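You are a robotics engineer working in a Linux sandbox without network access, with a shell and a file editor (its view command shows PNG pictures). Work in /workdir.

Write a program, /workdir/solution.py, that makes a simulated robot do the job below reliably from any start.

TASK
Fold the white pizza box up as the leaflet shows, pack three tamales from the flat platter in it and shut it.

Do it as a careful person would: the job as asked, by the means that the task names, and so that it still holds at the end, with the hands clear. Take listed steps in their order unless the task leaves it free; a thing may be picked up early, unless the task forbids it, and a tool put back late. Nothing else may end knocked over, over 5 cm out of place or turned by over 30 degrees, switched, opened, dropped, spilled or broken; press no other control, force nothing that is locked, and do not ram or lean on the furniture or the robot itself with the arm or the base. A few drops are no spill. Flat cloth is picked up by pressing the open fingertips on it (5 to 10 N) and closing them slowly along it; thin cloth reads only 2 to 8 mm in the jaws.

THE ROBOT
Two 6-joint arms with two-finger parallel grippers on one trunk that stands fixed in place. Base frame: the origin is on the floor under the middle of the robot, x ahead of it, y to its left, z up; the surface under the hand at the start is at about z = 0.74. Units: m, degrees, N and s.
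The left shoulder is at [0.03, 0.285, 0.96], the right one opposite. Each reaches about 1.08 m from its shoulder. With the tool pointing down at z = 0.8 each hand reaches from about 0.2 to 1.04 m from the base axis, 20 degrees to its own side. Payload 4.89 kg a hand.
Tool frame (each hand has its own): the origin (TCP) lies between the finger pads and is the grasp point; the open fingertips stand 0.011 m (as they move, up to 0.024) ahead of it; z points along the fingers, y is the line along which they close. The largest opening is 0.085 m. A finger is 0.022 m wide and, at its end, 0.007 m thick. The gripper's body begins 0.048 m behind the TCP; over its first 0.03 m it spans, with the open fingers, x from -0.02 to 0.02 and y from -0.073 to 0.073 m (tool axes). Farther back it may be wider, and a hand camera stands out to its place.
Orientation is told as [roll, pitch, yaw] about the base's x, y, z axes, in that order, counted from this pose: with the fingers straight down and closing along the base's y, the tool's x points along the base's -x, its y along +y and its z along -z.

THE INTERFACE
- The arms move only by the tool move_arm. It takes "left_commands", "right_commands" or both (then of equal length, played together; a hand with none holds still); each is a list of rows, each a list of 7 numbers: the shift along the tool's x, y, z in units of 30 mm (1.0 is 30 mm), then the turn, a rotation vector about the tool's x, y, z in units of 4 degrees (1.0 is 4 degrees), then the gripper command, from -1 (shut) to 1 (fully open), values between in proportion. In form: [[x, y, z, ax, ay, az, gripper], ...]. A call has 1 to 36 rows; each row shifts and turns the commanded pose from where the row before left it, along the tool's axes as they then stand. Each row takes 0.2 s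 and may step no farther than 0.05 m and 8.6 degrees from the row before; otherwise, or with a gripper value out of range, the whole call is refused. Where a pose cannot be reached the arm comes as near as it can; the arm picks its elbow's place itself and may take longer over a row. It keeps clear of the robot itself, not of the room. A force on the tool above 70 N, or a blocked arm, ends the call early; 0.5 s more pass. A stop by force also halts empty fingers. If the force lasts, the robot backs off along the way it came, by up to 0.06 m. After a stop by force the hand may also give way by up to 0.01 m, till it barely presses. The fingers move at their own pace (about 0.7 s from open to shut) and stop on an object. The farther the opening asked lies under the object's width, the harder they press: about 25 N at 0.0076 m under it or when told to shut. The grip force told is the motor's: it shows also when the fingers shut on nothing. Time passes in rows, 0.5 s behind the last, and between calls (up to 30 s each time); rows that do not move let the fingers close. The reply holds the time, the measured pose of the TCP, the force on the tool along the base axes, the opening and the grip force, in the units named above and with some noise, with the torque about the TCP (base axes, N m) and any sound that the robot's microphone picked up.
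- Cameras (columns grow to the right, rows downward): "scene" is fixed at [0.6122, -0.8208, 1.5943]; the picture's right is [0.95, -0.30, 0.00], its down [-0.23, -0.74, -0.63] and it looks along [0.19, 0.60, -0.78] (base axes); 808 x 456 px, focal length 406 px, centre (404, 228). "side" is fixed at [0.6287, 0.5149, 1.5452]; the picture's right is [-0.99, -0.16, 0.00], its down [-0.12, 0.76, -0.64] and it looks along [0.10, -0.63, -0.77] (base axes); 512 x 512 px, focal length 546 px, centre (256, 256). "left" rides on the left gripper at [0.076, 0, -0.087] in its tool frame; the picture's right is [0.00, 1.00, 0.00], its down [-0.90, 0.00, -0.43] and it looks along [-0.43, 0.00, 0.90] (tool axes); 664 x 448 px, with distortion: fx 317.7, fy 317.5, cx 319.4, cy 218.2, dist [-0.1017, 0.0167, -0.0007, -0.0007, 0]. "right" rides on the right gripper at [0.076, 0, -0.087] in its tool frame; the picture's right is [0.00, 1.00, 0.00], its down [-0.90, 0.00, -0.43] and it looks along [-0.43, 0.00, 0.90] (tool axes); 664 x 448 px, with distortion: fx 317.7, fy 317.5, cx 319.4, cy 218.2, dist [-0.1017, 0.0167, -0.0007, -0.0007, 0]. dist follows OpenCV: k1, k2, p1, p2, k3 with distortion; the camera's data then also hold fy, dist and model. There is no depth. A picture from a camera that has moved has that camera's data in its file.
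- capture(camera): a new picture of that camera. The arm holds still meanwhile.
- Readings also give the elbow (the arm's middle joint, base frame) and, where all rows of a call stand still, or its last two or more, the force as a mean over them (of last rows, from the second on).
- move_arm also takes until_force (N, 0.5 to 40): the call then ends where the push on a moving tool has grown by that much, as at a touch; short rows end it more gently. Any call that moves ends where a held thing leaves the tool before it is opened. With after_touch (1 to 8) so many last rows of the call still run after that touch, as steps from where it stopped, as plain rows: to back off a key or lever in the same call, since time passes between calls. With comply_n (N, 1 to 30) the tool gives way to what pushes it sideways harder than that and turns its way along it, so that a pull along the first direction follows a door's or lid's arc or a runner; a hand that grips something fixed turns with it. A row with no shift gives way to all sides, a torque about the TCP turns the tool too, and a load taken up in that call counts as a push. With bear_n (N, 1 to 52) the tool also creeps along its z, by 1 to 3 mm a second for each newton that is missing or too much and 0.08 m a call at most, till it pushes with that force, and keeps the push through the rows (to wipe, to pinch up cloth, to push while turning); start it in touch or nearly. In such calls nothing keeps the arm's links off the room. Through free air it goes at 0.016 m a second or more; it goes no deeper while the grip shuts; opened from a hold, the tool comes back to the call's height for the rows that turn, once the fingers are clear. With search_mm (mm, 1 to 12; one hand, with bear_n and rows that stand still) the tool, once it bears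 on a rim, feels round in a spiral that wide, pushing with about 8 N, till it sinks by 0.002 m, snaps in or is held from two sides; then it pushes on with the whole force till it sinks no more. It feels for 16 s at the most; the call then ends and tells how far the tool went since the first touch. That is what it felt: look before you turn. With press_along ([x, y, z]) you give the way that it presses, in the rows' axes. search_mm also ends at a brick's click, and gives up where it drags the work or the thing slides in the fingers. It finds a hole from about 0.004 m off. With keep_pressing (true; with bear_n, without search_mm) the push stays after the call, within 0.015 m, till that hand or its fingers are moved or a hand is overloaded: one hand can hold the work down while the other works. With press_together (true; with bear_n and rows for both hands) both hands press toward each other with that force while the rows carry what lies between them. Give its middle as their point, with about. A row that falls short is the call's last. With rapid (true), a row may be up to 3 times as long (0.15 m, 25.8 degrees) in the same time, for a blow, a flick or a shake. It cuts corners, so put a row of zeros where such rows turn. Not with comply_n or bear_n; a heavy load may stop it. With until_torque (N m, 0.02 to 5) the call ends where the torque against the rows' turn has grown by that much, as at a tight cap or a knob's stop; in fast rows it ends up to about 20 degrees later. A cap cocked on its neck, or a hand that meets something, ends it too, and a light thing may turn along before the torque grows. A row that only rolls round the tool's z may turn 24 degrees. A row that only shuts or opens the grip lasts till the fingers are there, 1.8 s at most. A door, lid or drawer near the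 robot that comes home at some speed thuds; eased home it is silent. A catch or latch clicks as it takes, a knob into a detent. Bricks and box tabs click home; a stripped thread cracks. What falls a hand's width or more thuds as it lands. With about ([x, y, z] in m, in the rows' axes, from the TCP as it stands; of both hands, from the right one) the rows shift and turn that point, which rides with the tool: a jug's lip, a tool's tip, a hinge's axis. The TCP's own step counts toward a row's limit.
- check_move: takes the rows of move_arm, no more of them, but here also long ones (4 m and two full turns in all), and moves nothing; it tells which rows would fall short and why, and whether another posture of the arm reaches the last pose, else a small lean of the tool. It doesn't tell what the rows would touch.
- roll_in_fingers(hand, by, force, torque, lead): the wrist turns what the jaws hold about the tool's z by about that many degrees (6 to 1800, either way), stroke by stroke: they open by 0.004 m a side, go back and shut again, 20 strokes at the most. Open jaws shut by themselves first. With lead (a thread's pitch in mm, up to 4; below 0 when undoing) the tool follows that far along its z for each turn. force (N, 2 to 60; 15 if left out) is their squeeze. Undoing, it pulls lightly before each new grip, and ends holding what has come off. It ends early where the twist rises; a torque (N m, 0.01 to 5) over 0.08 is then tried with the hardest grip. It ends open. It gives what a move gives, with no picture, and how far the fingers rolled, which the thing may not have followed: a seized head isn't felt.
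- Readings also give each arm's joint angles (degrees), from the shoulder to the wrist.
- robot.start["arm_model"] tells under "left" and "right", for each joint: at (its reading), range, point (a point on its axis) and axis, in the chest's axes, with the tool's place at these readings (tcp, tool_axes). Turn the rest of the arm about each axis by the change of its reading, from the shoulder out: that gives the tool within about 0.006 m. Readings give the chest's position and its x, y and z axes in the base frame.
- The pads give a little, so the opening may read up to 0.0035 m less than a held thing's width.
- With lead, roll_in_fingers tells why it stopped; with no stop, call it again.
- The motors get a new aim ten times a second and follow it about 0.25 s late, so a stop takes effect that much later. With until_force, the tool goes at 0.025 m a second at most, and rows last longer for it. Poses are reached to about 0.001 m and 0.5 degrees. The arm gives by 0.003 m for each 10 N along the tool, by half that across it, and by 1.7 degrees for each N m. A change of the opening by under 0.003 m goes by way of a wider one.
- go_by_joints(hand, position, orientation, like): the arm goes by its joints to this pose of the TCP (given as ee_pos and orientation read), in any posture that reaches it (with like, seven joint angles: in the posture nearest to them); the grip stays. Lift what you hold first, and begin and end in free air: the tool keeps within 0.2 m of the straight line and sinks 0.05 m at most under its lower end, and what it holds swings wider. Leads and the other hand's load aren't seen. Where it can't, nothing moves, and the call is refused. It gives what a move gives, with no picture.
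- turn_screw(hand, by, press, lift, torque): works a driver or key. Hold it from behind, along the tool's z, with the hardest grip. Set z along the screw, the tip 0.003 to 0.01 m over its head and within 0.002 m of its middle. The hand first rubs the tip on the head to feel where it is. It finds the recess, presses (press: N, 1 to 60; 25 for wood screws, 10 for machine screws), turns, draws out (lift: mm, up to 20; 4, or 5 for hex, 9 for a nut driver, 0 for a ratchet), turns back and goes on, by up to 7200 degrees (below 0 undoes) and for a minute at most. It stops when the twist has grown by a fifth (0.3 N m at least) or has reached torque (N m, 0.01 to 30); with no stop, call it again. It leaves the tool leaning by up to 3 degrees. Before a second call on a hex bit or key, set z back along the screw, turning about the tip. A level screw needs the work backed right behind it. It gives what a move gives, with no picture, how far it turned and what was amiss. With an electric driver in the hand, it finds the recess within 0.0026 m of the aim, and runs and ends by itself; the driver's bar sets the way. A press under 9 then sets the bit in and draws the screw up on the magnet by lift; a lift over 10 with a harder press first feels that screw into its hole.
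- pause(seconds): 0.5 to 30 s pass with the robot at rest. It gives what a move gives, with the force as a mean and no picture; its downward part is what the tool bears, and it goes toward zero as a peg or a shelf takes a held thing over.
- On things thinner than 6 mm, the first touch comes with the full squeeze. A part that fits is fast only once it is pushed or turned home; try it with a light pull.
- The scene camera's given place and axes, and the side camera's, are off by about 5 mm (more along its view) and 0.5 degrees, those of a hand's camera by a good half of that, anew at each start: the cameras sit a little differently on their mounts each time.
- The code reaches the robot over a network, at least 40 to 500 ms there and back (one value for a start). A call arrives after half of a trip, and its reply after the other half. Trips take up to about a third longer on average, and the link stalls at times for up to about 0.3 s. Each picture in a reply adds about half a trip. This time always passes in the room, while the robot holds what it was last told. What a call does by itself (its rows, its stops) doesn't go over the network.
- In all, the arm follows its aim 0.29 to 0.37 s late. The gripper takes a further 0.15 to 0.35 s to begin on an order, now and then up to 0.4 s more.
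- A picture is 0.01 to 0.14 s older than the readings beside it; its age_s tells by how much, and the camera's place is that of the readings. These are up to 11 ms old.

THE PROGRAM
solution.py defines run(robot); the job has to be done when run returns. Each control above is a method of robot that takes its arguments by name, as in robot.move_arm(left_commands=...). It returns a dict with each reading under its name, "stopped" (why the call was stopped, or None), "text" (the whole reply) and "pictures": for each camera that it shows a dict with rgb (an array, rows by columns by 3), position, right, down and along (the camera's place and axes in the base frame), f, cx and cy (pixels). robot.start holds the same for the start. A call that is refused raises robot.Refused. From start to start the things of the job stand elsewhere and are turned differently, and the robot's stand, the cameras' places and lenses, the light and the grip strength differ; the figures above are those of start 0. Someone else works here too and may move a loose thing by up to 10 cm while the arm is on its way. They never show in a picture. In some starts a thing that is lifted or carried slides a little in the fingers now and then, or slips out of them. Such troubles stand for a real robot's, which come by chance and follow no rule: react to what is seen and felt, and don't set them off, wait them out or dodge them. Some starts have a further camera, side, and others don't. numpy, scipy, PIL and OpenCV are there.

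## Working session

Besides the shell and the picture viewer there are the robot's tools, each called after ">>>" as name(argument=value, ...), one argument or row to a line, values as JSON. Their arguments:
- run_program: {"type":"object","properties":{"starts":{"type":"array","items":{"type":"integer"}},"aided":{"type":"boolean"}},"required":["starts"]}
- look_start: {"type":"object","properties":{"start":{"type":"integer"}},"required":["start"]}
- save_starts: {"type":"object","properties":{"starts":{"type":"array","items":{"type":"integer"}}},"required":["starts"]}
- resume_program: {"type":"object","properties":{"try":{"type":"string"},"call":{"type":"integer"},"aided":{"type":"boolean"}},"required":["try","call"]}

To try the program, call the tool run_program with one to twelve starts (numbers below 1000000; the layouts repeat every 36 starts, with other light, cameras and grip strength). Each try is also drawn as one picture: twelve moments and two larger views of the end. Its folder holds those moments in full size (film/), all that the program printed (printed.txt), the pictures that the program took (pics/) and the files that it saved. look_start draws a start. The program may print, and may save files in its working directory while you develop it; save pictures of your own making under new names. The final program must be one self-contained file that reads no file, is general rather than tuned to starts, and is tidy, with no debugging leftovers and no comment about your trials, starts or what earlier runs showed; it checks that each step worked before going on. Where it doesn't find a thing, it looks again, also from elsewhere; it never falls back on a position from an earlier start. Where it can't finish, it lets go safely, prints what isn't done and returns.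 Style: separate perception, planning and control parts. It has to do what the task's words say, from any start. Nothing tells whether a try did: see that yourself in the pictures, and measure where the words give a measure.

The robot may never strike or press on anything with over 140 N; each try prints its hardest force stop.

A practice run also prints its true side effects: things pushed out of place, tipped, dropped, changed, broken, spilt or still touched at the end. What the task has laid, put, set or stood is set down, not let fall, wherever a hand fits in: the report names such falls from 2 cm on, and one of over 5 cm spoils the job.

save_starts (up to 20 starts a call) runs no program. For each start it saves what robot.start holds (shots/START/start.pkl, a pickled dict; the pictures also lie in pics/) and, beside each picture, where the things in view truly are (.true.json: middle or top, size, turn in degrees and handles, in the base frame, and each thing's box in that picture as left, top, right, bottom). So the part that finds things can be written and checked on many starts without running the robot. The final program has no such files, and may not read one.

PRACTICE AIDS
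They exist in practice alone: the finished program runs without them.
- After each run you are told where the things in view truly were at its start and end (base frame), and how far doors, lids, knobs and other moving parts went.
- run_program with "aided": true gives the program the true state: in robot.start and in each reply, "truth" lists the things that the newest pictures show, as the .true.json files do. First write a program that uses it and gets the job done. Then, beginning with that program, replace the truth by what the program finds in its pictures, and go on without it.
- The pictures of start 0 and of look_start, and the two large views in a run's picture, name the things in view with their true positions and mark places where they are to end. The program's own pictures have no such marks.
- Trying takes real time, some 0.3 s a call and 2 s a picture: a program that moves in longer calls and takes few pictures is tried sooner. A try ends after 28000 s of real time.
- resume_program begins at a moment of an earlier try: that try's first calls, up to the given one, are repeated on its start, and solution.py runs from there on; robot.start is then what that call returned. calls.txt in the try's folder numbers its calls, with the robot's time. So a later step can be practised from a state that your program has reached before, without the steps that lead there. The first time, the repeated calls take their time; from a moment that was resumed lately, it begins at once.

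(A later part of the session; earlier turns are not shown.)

View /workdir/pics/all1.png

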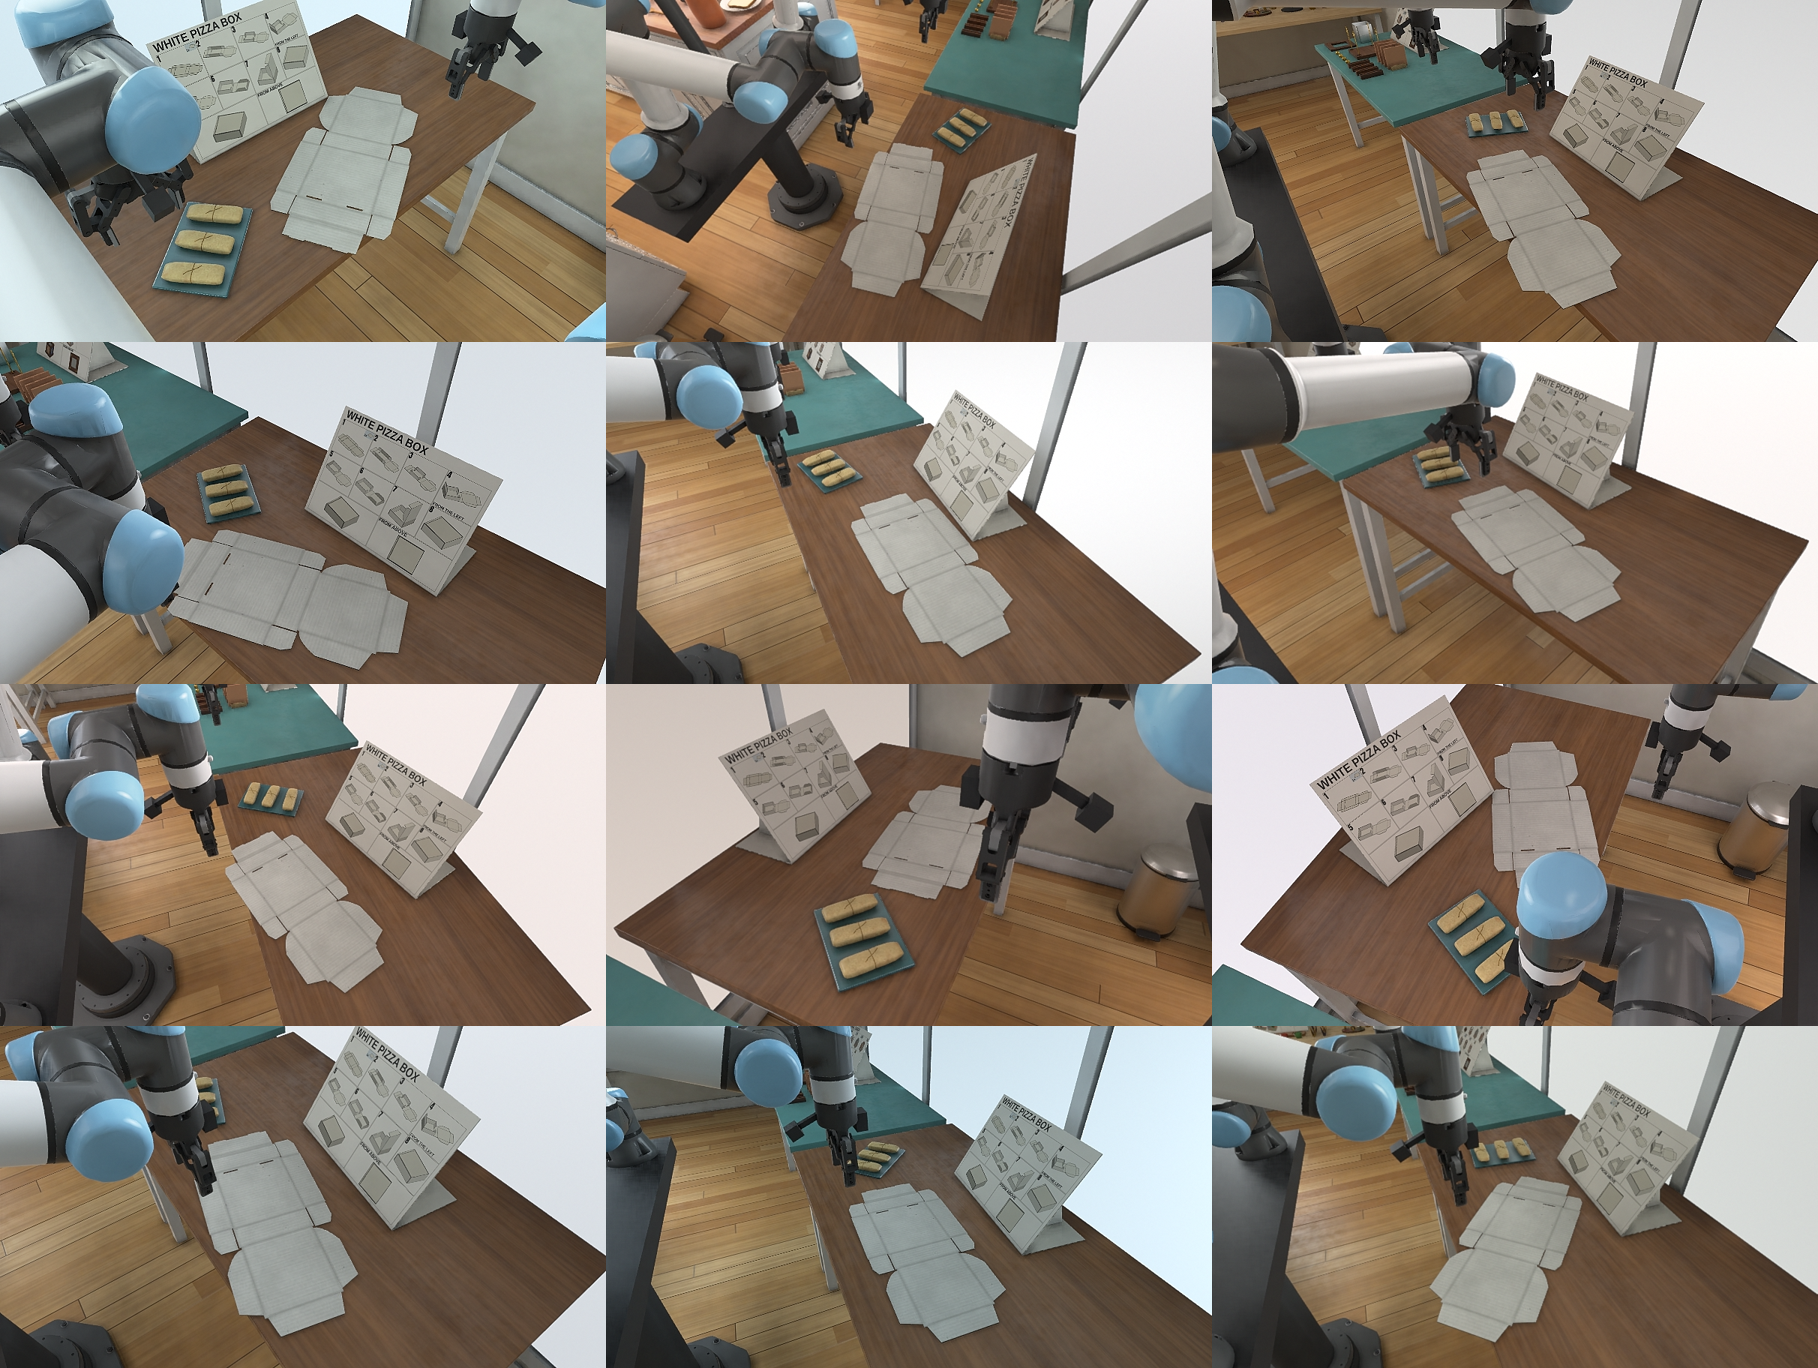

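```bash
cd /workdir; python3 -c "
import importlib.metadata as m
print(sorted((d.metadata['Name'],d.version) for d in m.distributions()))"; python3 -c "import mujoco; print(mujoco.__version__)"; cat shots/29/pics/000_scene.true.json | head -c 1500
```

```text
[('PyOpenGL', '3.1.10'), ('absl-py', '2.2.2'), ('etils', '1.12.0'), ('fsspec', '2024.12.0'), ('glfw', '2.10.0'), ('importlib_resources', '6.4.4'), ('mujoco', '3.10.0'), ('numpy', '2.3.5'), ('opencv-python-headless', '4.12.0.88'), ('pillow', '12.3.0'), ('scipy', '1.16.1'), ('typing_extensions', '4.15.0'), ('zipp', '3.21.0')]
3.10.0
{"time_s": 0.0, "things": [{"name": "white pizza box", "centre": [0.753, -0.199, 0.741], "size": [0.173, 0.183, 0.003], "yaw": 0.0, "tilt": 0, "foot_top_z": [0.74, 0.743], "box": [332, 254, 463, 351]}, {"name": "tamale", "centre": [0.956, 0.241, 0.759], "size": [0.12, 0.039, 0.023], "yaw": 88.0, "tilt": 0, "foot_top_z": [0.748, 0.771], "box": [373, 151, 402, 175]}, {"name": "white pizza box inside", "top": [0.753, -0.197, 0.743], "size": [0.146, 0.146], "yaw": 0.0}, {"name": "tamale", "centre": [0.881, 0.248, 0.759], "size": [0.12, 0.039, 0.023], "yaw": 83.0, "tilt": 0, "foot_top_z": [0.748, 0.771], "box": [348, 156, 373, 181]}, {"name": "tamale", "centre": [0.806, 0.256, 0.759], "size": [0.12, 0.039, 0.023], "yaw": 89.0, "tilt": 0, "foot_top_z": [0.748, 0.771], "box": [319, 161, 346, 187]}, {"name": "white pizza box lid flap", "centre": [0.755, 0.141, 0.741], "handles": [[0.755, 0.156, 0.741]], "moves": "turns", "axis": [1.0, 0.0, 0.0], "pivot": [0.755, 0.119, 0.741], "now": 0.0, "shut_open": [90.0, 0.0], "box": [299, 194, 363, 219]}, {"name": "white pizza box left side", "centre": [0.64, -0.199, 0.741], "moves": "turns", "axis": [0.0, 1.0, 0.0], "pivot": [0.667, -0.199, 0.741], "now": -0.0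, "shut_open": [90.0, 0.0], "box": [306, 282, 373, 362]}, {"name": "white pizza box left front ear", "centre": [0.64, -0.316, 0.741], "handles": [[0.65, -0.339, 0.741]], "moves": "turns", "axis": [-1.0, 0.0, 0.0], "pivot": [0.639, -0.287, 0.741], "now": -0.0, "shut_open": [90.0, 0.0], "box
```

View /workdir/pics/all2.png

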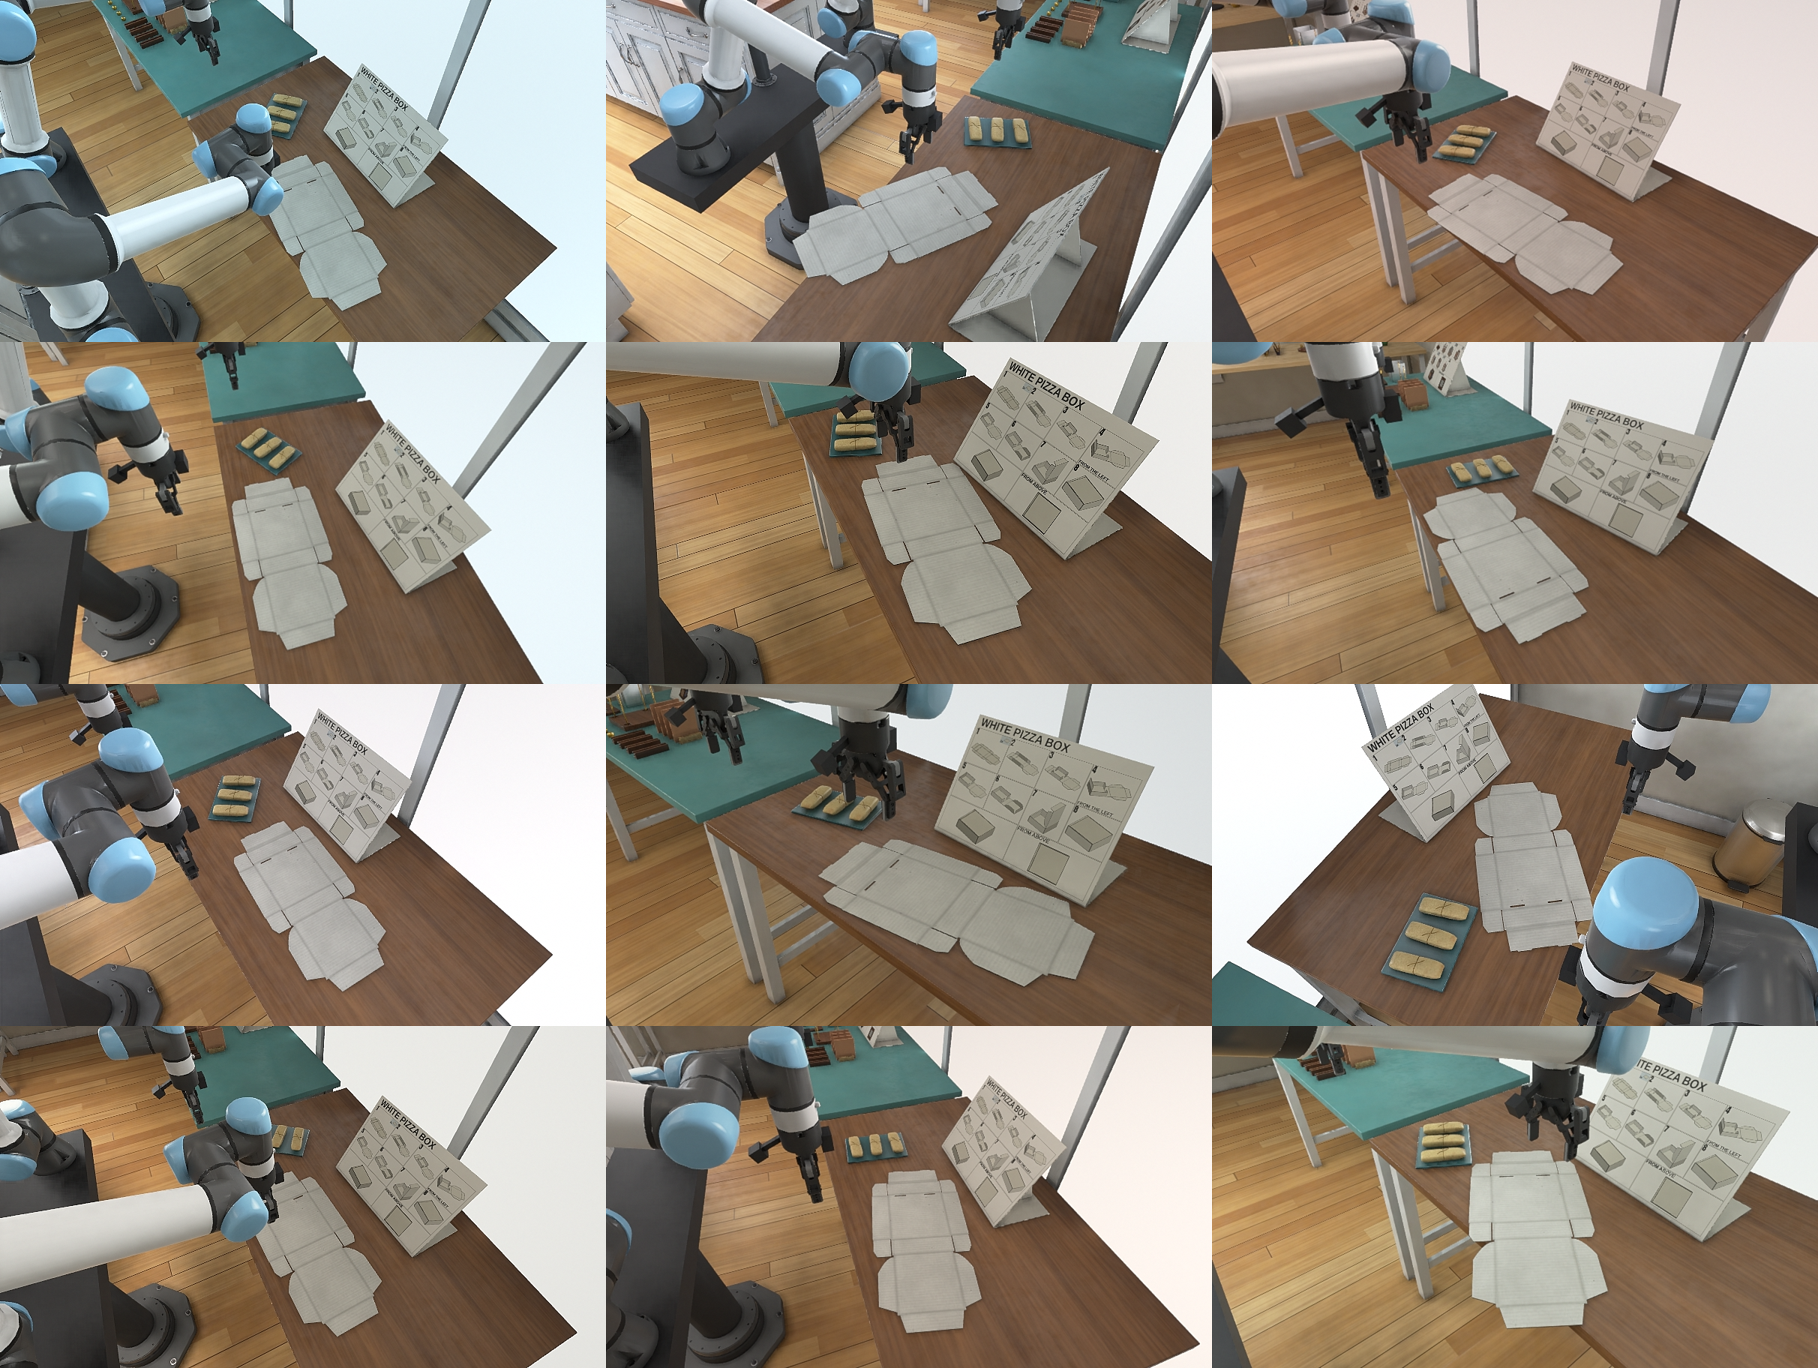

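```bash
mkdir -p /workdir/dev; cd /workdir; cat > dev/base.py <<'E'
import numpy as np, cv2, time
from scipy.spatial.transform import Rotation as Rot, Slerp
R0=np.diag([-1.,1,-1])
def unit(v):
    v=np.asarray(v,float); return v/np.linalg.norm(v)
def rot(axis,deg): return Rot.from_rotvec(unit(axis)*np.radians(deg)).as_matrix()
def from_rpy(o): return Rot.from_euler('xyz',o,degrees=True).as_matrix()@R0
def to_rpy(R): return Rot.from_matrix(R@R0).as_euler('xyz',degrees=True)
def frame(z,x):
    z=unit(z); x=np.asarray(x,float); x=unit(x-z*(x@z)); return np.column_stack([x,np.cross(z,x),z])
def grip_of(w): return float(np.clip(w/0.085*2-1,-1,1))
class Arms:
    def __init__(s,robot):
        s.r=robot; s.last=robot.start
        s.p={h:np.array(s.last[h+'_ee_pos']) for h in('left','right')}
        s.R={h:from_rpy(s.last[h+'_orientation']) for h in('left','right')}
        s.g={h:(grip_of(s.last[h+'_opening']) if s.last[h+'_opening']>0.003 else -1.) for h in('left','right')}
    def meas(s,h): return np.array(s.last[h+'_ee_pos']),from_rpy(s.last[h+'_orientation'])
    def sync(s,h): s.p[h],s.R[h]=s.meas(h)
    def rows(s,h,poses):
        p,R=s.p[h],s.R[h]; out=[]
        for q,Q,g in poses:
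            out.append([*(R.T@(q-p)/0.03),*(Rot.from_matrix(R.T@Q).as_rotvec(degrees=True)/4),g]); p,R=q,Q
        return [[float(v) for v in r] for r in out]
    def path(s,h,ways,step=0.04,dang=8):
        p,R,g=s.p[h],s.R[h],s.g[h]; out=[]
        for w in ways:
            q=p if w[0] is None else np.asarray(w[0],float); Q=R if len(w)<2 or w[1] is None else w[1]
            g=g if len(w)<3 or w[2] is None else w[2]
            rv=Rot.from_matrix(R.T@Q).as_rotvec()
            n=int(max(1,np.ceil(np.linalg.norm(q-p)/step-1e-6),np.ceil(np.degrees(np.linalg.norm(rv))/dang-1e-6)))
            for i in range(1,n+1): out.append((p+(q-p)*i/n,R@Rot.from_rotvec(rv*i/n).as_matrix(),g))
            p,R=q,Q
        return out
    def play(s,plan,**kw):
        n=max(len(v) for v in plan.values())
        plan={h:v+[v[-1]]*(n-len(v)) for h,v in plan.items()}
        for i in range(0,n,36):
            a={h+'_commands':s.rows(h,v[i:i+36]) for h,v in plan.items()}
            s.last=s.r.move_arm(**a,**kw)
            for h,v in plan.items(): s.p[h],s.R[h],s.g[h]=v[i:i+36][-1]
            if s.last['stopped']:
                print('STOPPED',s.last['stopped'])
                for h in plan: s.sync(h)
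                break
        return s.last
    def go(s,h,*ways,step=0.04,dang=8,**kw):
        return s.play({h:s.path(h,ways,step,dang)},**kw)
E
cat > dev/e1.py <<'E'
def run(robot):
    A=Arms(robot)
    def cam_at(h,c,look,up):
        look=unit(look); Rc=frame(look,np.cross(look,up))  # right, down, along
        C=np.array([[0,1,0],[-0.9028,0,-0.43],[-0.43,0,0.9028]]).T
        R=Rot.from_matrix(Rc@C.T).as_matrix()
        return np.array(c)-R@np.array([0.076,0,-0.087]),R
    r=A.go('right',((0.70,-0.30,1.08),from_rpy([0,15,0])))
    print(r['text'],r.keys(),list(r['pictures']))
    r=robot.capture(camera='right'); print(r['text'],r.keys())
    for c in [(0.80,-0.25,1.03),(0.86,-0.15,1.04),(0.86,-0.35,1.04)]:
        p,R=cam_at('right',c,(1,0,-0.5),(0,0,-1))
        print(p,to_rpy(R))
        r=A.go('right',(p,R)); print(r['text'])
        robot.capture(camera='right')
    robot.capture(camera='scene')
E
cat > mk.sh <<'E'
#!/bin/bash
cd /workdir; cat dev/base.py "$@" > solution.py; python3 -m py_compile solution.py
E
chmod +x mk.sh; ./mk.sh dev/e1.py
python3 - <<'E'
import pickle,numpy as np
d=pickle.load(open('/workdir/shots/0/start.pkl','rb'))
def ray(c,u,v):
    p=d['pictures'][c]; r=p['along']+p['right']*(u-p['cx'])/p['f']+p['down']*(v-p['cy'])/p['f']; return p['position'],r/np.linalg.norm(r)
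def tri(a,b):
    A=sum(np.eye(3)-np.outer(r,r) for o,r in(a,b)); B=sum((np.eye(3)-np.outer(r,r))@o for o,r in(a,b)); return np.linalg.solve(A,B)
print(tri(ray('scene',495,100),ray('side',22,168)))
print(tri(ray('scene',638,208),ray('side',55,20)))
print(tri(ray('scene',548,308),ray('side',150,130)))
print(tri(ray('scene',440,193),ray('side',145,258)))
E
```

```text
[ 1.08210521 -0.0457708   1.00430085]
[ 1.1898709  -0.45932868  1.01120988]
[ 1.05434525 -0.49081557  0.73820938]
[ 0.9403417  -0.08714359  0.76277599]
```

```bash
cd /workdir; sed -i 's/for c in \[.*\]:/for c in [(0.78,-0.33,1.0),(0.86,-0.2,0.99),(0.90,-0.42,0.99)]:/; s/(1,0,-0.5)/(1,0.25,-0.45)/' dev/e1.py; ./mk.sh dev/e1.py
```

```text
(no output)
```

>>> run_program(
  starts=[0],
  aided=true,
)

```text
start 0: the program ran to its end; ended at 9 s after 9 calls; force stops 0; side effects: none; picture: runs/003_start0/film.png
truly, at the start (base frame, m): white pizza box middle [0.751, -0.257, 0.741], turned -171.0 degrees; tamale middle [0.725, 0.111, 0.759], turned 137.0 degrees; white pizza box inside top [0.751, -0.258, 0.743], turned -171.0 degrees; tamale middle [0.835, 0.214, 0.759], turned 136.0 degrees; tamale middle [0.78, 0.162, 0.759], turned 131.0 degrees; white pizza box right side middle [0.639, -0.274, 0.741], turned to 0.0 degrees (shut 90.0, open 0.0); white pizza box right back ear middle [0.657, -0.39, 0.741], turned to 0.0 degrees (shut 90.0, open 0.0); white pizza box right front ear middle [0.621, -0.158, 0.741], turned to -0.0 degrees (shut 90.0, open 0.0); flat platter middle [0.78, 0.162, 0.744], turned 133.0 degrees; white pizza box back wall middle [0.769, -0.373, 0.741], turned to -0.0 degrees (shut 90.0, open 0.0); white pizza box front wall middle [0.733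, -0.14, 0.741], turned to -0.0 degrees (shut 90.0, open 0.0); white pizza box right lid wing middle [0.685, -0.504, 0.741], turned to 0.0 degrees (shut 90.0, open 0.0); white pizza box wall top middle [0.728, -0.11, 0.741], turned to -0.0 degrees (shut 90.0, open 0.0); white pizza box inner wall middle [0.724, -0.081, 0.741], turned to -0.0 degrees (shut 90.0, open 0.0); white pizza box lid middle [0.786, -0.485, 0.741], turned to 0.0 degrees (shut 90.0, open 0.0); white pizza box left side middle [0.863, -0.239, 0.741], turned to 0.0 degrees (shut 90.0, open 0.0)
truly, at the end (base frame, m): white pizza box middle [0.751, -0.257, 0.741], turned -171.0 degrees; tamale middle [0.725, 0.111, 0.759], turned 137.0 degrees; white pizza box inside top [0.751, -0.258, 0.743], turned -171.0 degrees; tamale middle [0.835, 0.214, 0.759], turned 136.0 degrees; tamale middle [0.78, 0.162, 0.759], turned 131.0 degrees; pizza box leaflet middle [1.079, -0.275, 0.873], turned -75.0 degrees; white pizza box left back ear middle [0.881, -0.355, 0.741], turned to 0.0 degrees (shut 90.0, open 0.0); white pizza box left lid wing middle [0.888, -0.473, 0.741], turned to 0.0 degrees (shut 90.0, open 0.0); white pizza box left side middle [0.863, -0.239, 0.741], turned to 0.0 degrees (shut 90.0, open 0.0); white pizza box back wall middle [0.769, -0.373, 0.741], turned to -0.0 degrees (shut 90.0, open 0.0); white pizza box lid middle [0.786, -0.485, 0.741], turned to 0.0 degrees (shut 90.0, open 0.0); flat platter middle [0.78, 0.162, 0.744], turned 133.0 degrees; white pizza box lid flap middle [0.803, -0.592, 0.741], turned to 0.0 degrees (shut 90.0, open 0.0); white pizza box left front ear middle [0.845, -0.123, 0.741], turned to -0.0 degrees (shut 90.0, open 0.0); white pizza box right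 lid wing middle [0.685, -0.504, 0.741], turned to 0.0 degrees (shut 90.0, open 0.0); white pizza box right back ear middle [0.657, -0.39, 0.741], turned to 0.0 degrees (shut 90.0, open 0.0)
truly, parts that move: white pizza box right side turns from 90 (shut) to 0 (open) degrees: 0 at the start, 0 to 0 on the way, 0 at the end; white pizza box right back ear turns from 90 (shut) to 0 (open) degrees: 0 at the start, 0 to 0 on the way, 0 at the end; white pizza box right front ear turns from 90 (shut) to 0 (open) degrees: -0 at the start, -0 to -0 on the way, -0 at the end; white pizza box back wall turns from 90 (shut) to 0 (open) degrees: -0 at the start, -0 to -0 on the way, -0 at the end; white pizza box front wall turns from 90 (shut) to 0 (open) degrees: -0 at the start, -0 to -0 on the way, -0 at the end; white pizza box right lid wing turns from 90 (shut) to 0 (open) degrees: 0 at the start, 0 to 0 on the way, 0 at the end; white pizza box wall top turns from 90 (shut) to 0 (open) degrees: -0 at the start, -0 to -0 on the way, -0 at the end; white pizza box inner wall turns from 90 (shut) to 0 (open) degrees: -0 at the start, -0 to -0 on the way, -0 at the end
-15 -4.09473729e+01  1.40362435e+01]
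time_s: 4.3
left_ee_pos: [0.5314, 0.1787, 1.0105]
left_orientation: [0.0, 0.0, 0.0]
left_ft_force: [-0.3, -0.3, -0.2]
left_torque: [-0.02, 0.0, -0.06]
left_opening: 0.0852
left_grip_force: 0.0
left_joint angles: [12.4, 5.7, 0.0, 103.7, 109.4, 90.0, 12.4]
left_elbow: [0.1003, 0.4053, 1.3835]
right_ee_pos: [0.8911, -0.3016, 0.9826]
right_orientation: [0.1, -40.8, 14.2]
right_ft_force: [-0.5, -0.2, 0.2]
right_torque: [0.04, -0.05, -0.01]
right_opening: 0.085
right_grip_force: 0.1
right_joint angles: [-4.6, 36.6, 0.0, 83.7, 159.6, 77.8, -14.5]
right_elbow: [0.3132, -0.4325, 1.2998]
right joints allow a turn about the tool's z of: [190.0, -160.0]
chest position: [0.0001, -0.0, 0.9599]
chest axes: [[1.0, 0.0, 0.0], [0.0, 1.0, 0.0], [0.0, 0.0, 1.0]]
[ 0.97100419 -0.17224895  0.97409565] [-3.97569335e-15 -4.09473729e+01  1.40362435e+01]
time_s: 6.1
left_ee_pos: [0.5315, 0.1793, 1.0103]
left_orientation: [0.0, 0.0, 0.0]
left_ft_force: [0.0, -0.8, -0.3]
left_torque: [0.02, 0.02, 0.03]
left_opening: 0.0852
left_grip_force: 0.0
left_joint angles: [12.4, 5.7, 0.0, 103.7, 109.4, 90.0, 12.4]
left_elbow: [0.1003, 0.4053, 1.3835]
right_ee_pos: [0.9702, -0.1712, 0.9744]
right_orientation: [0.1, -40.7, 14.2]
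right_ft_force: [0.5, 0.1, 0.5]
right_torque: [-0.02, -0.02, 0.02]
right_opening: 0.085
right_grip_force: 0.0
right_joint angles: [5.7, 50.9, 0.0, 59.2, 150.5, 84.4, -6.5]
right_elbow: [0.3875, -0.3805, 1.2279]
right joints allow a turn about the tool's z of: [180.0, -160.0]
chest position: [0.0001, -0.0, 0.9599]
chest axes: [[1.0, 0.0002, -0.0001], [-0.0002, 1.0, 0.0], [0.0001, 0.0, 1.0]]
[ 1.01100419 -0.39224895  0.97409565] [-3.97569335e-15 -4.09473729e+01  1.40362435e+01]
time_s: 8.2
left_ee_pos: [0.5312, 0.179, 1.0106]
left_orientation: [0.0, 0.0, 0.0]
left_ft_force: [1.1, 0.4, 0.2]
left_torque: [0.02, -0.04, -0.01]
left_opening: 0.0852
left_grip_force: 0.2
left_joint angles: [12.4, 5.7, 0.0, 103.7, 109.4, 90.0, 12.4]
left_elbow: [0.1003, 0.4053, 1.3835]
right_ee_pos: [1.0104, -0.3901, 0.9717]
right_orientation: [0.2, -40.8, 14.2]
right_ft_force: [0.2, 0.1, -0.3]
right_torque: [-0.03, 0.02, 0.04]
right_opening: 0.085
right_grip_force: 0.0
right_joint angles: [-10.4, 52.3, 0.0, 56.6, 147.0, 74.1, -19.1]
right_elbow: [0.3909, -0.4751, 1.2183]
right joints allow a turn about the tool's z of: [190.0, -150.0]
chest position: [-0.0001, 0.0001, 0.9599]
chest axes: [[1.0, -0.0001, 0.0001], [0.0001, 1.0, -0.0002], [-0.0001, 0.0002, 1.0]]
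```

```bash
cd /workdir; ls -R runs | head -60; head -50 runs/003_start0/printed.txt; cat runs/003_start0/calls.txt
```

```text
runs:
003_start0

runs/003_start0:
calls.txt
film
film.png
pics
printed.txt
solution.py

runs/003_start0/film:
00_0s.png
01_0s.png
02_6s.png
03_6s.png
04_6s.png
05_6s.png
06_9s.png
07_9s.png
08_9s.png
09_9s.png
10_9s.png
11_9s.png

runs/003_start0/pics:
000_left.json
000_left.png
000_right.json
000_right.png
000_scene.json
000_scene.png
000_side.json
000_side.png
002_right.json
002_right.png
004_right.json
004_right.png
007_right.json
007_right.png
009_right.json
009_right.png
010_scene.json
010_scene.png
time_s: 1.7
left_ee_pos: [0.5318, 0.179, 1.0103]
left_orientation: [0.0, 0.0, 0.0]
left_ft_force: [0.7, 0.5, -0.8]
left_torque: [0.02, -0.01, 0.0]
left_opening: 0.0852
left_grip_force: 0.0
left_joint angles: [12.4, 5.7, 0.0, 103.7, 109.4, 90.0, 12.4]
left_elbow: [0.1003, 0.4053, 1.3835]
right_ee_pos: [0.6965, -0.3, 1.0802]
right_orientation: [-0.1, 15.0, 0.0]
right_ft_force: [-0.1, 0.2, -0.6]
right_torque: [0.03, 0.04, 0.0]
right_opening: 0.085
right_grip_force: 0.1
right_joint angles: [-1.1, 29.3, 0.0, 59.4, 73.7, 90.4, -1.1]
right_elbow: [0.2673, -0.4166, 1.3312]
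right joints allow a turn about the tool's z of: [170.0, -170.0]
chest position: [0.0002, -0.0001, 0.9599]
chest axes: [[1.0, 0.0001, -0.0002], [-0.0001, 1.0, 0.0001], [0.0002, -0.0001, 1.0]] dict_keys(['stopped', 'text', 'time_s', 'left_ee_pos', 'left_orientation', 'left_ft_force', 'left_torque', 'left_opening', 'left_grip_force', 'left_joint angles', 'left_elbow', 'right_ee_pos', 'right_orientation', 'right_ft_force', 'right_torque', 'right_opening', 'right_grip_force', 'right_joint angles', 'right_elbow', "right joints allow a turn about the tool's z of", 'chest position', 'chest axes', 'truth', 'pictures']) []
taken dict_keys(['stopped', 'text', 'taken', 'truth', 'pictures'])
[ 0.89100419 -0.30224895  0.98409565] [-3.97569335e-15 -4.09473729e+01  1.40362435e+01]
time_s: 4.3
left_ee_pos: [0.5314, 0.1787, 1.0105]
left_orientation: [0.0, 0.0, 0.0]
left_ft_force: [-0.3, -0.3, -0.2]
left_torque: [-0.02, 0.0, -0.06]
left_opening: 0.0852
left_grip_force: 0.0
left_joint angles: [12.4, 5.7, 0.0, 103.7, 109.4, 90.0, 12.4]
left_elbow: [0.1003, 0.4053, 1.3835]
right_ee_pos: [0.8911, -0.3016, 0.9826]
right_orientation: [0.1, -40.8, 14.2]
right_ft_force: [-0.5, -0.2, 0.2]
right_torque: [0.04, -0.05, -0.01]
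right_opening: 0.085
right_grip_force: 0.1
right_joint angles: [-4.6, 36.6, 0.0, 83.7, 159.6, 77.8, -14.5]
right_elbow: [0.3132, -0.4325, 1.2998]
right joints allow a turn about the tool's z of: [190.0, -160.0]
chest position: [0.0001, -0.0, 0.9599]
chest axes: [[1.0, 0.0, 0.0], [0.0, 1.0, 0.0], [0.0, 0.0, 1.0]]
[ 0.97100419 -0.17224895  0.97409565] [-3.97569335e-15 -4.09473729e+01  1.40362435e+01]
time_s: 6.1
left_ee_pos: [0.5315, 0.1793, 1.0103]
left_orientation: [0.0, 0.0, 0.0]
left_ft_force: [0.0, -0.8, -0.3]
left_torque: [0.02, 0.02, 0.03]
left_opening: 0.0852
left_grip_force: 0.0
1 1.7 s move_arm
2 1.8 s capture
3 4.3 s move_arm
4 4.4 s capture
5 6.1 s move_arm
6 6.2 s capture
7 8.2 s move_arm
8 8.3 s capture
9 8.5 s capture
```

```bash
cd /workdir; python3 -c "
from PIL import Image
for n in ['002','004','007','009']:
    im=Image.open(f'runs/003_start0/pics/{n}_right.png'); im=im.rotate(180).resize((1660,1120),Image.LANCZOS); im.save(f'pics/l{n}.png')
"
```

```text
(no output)
```

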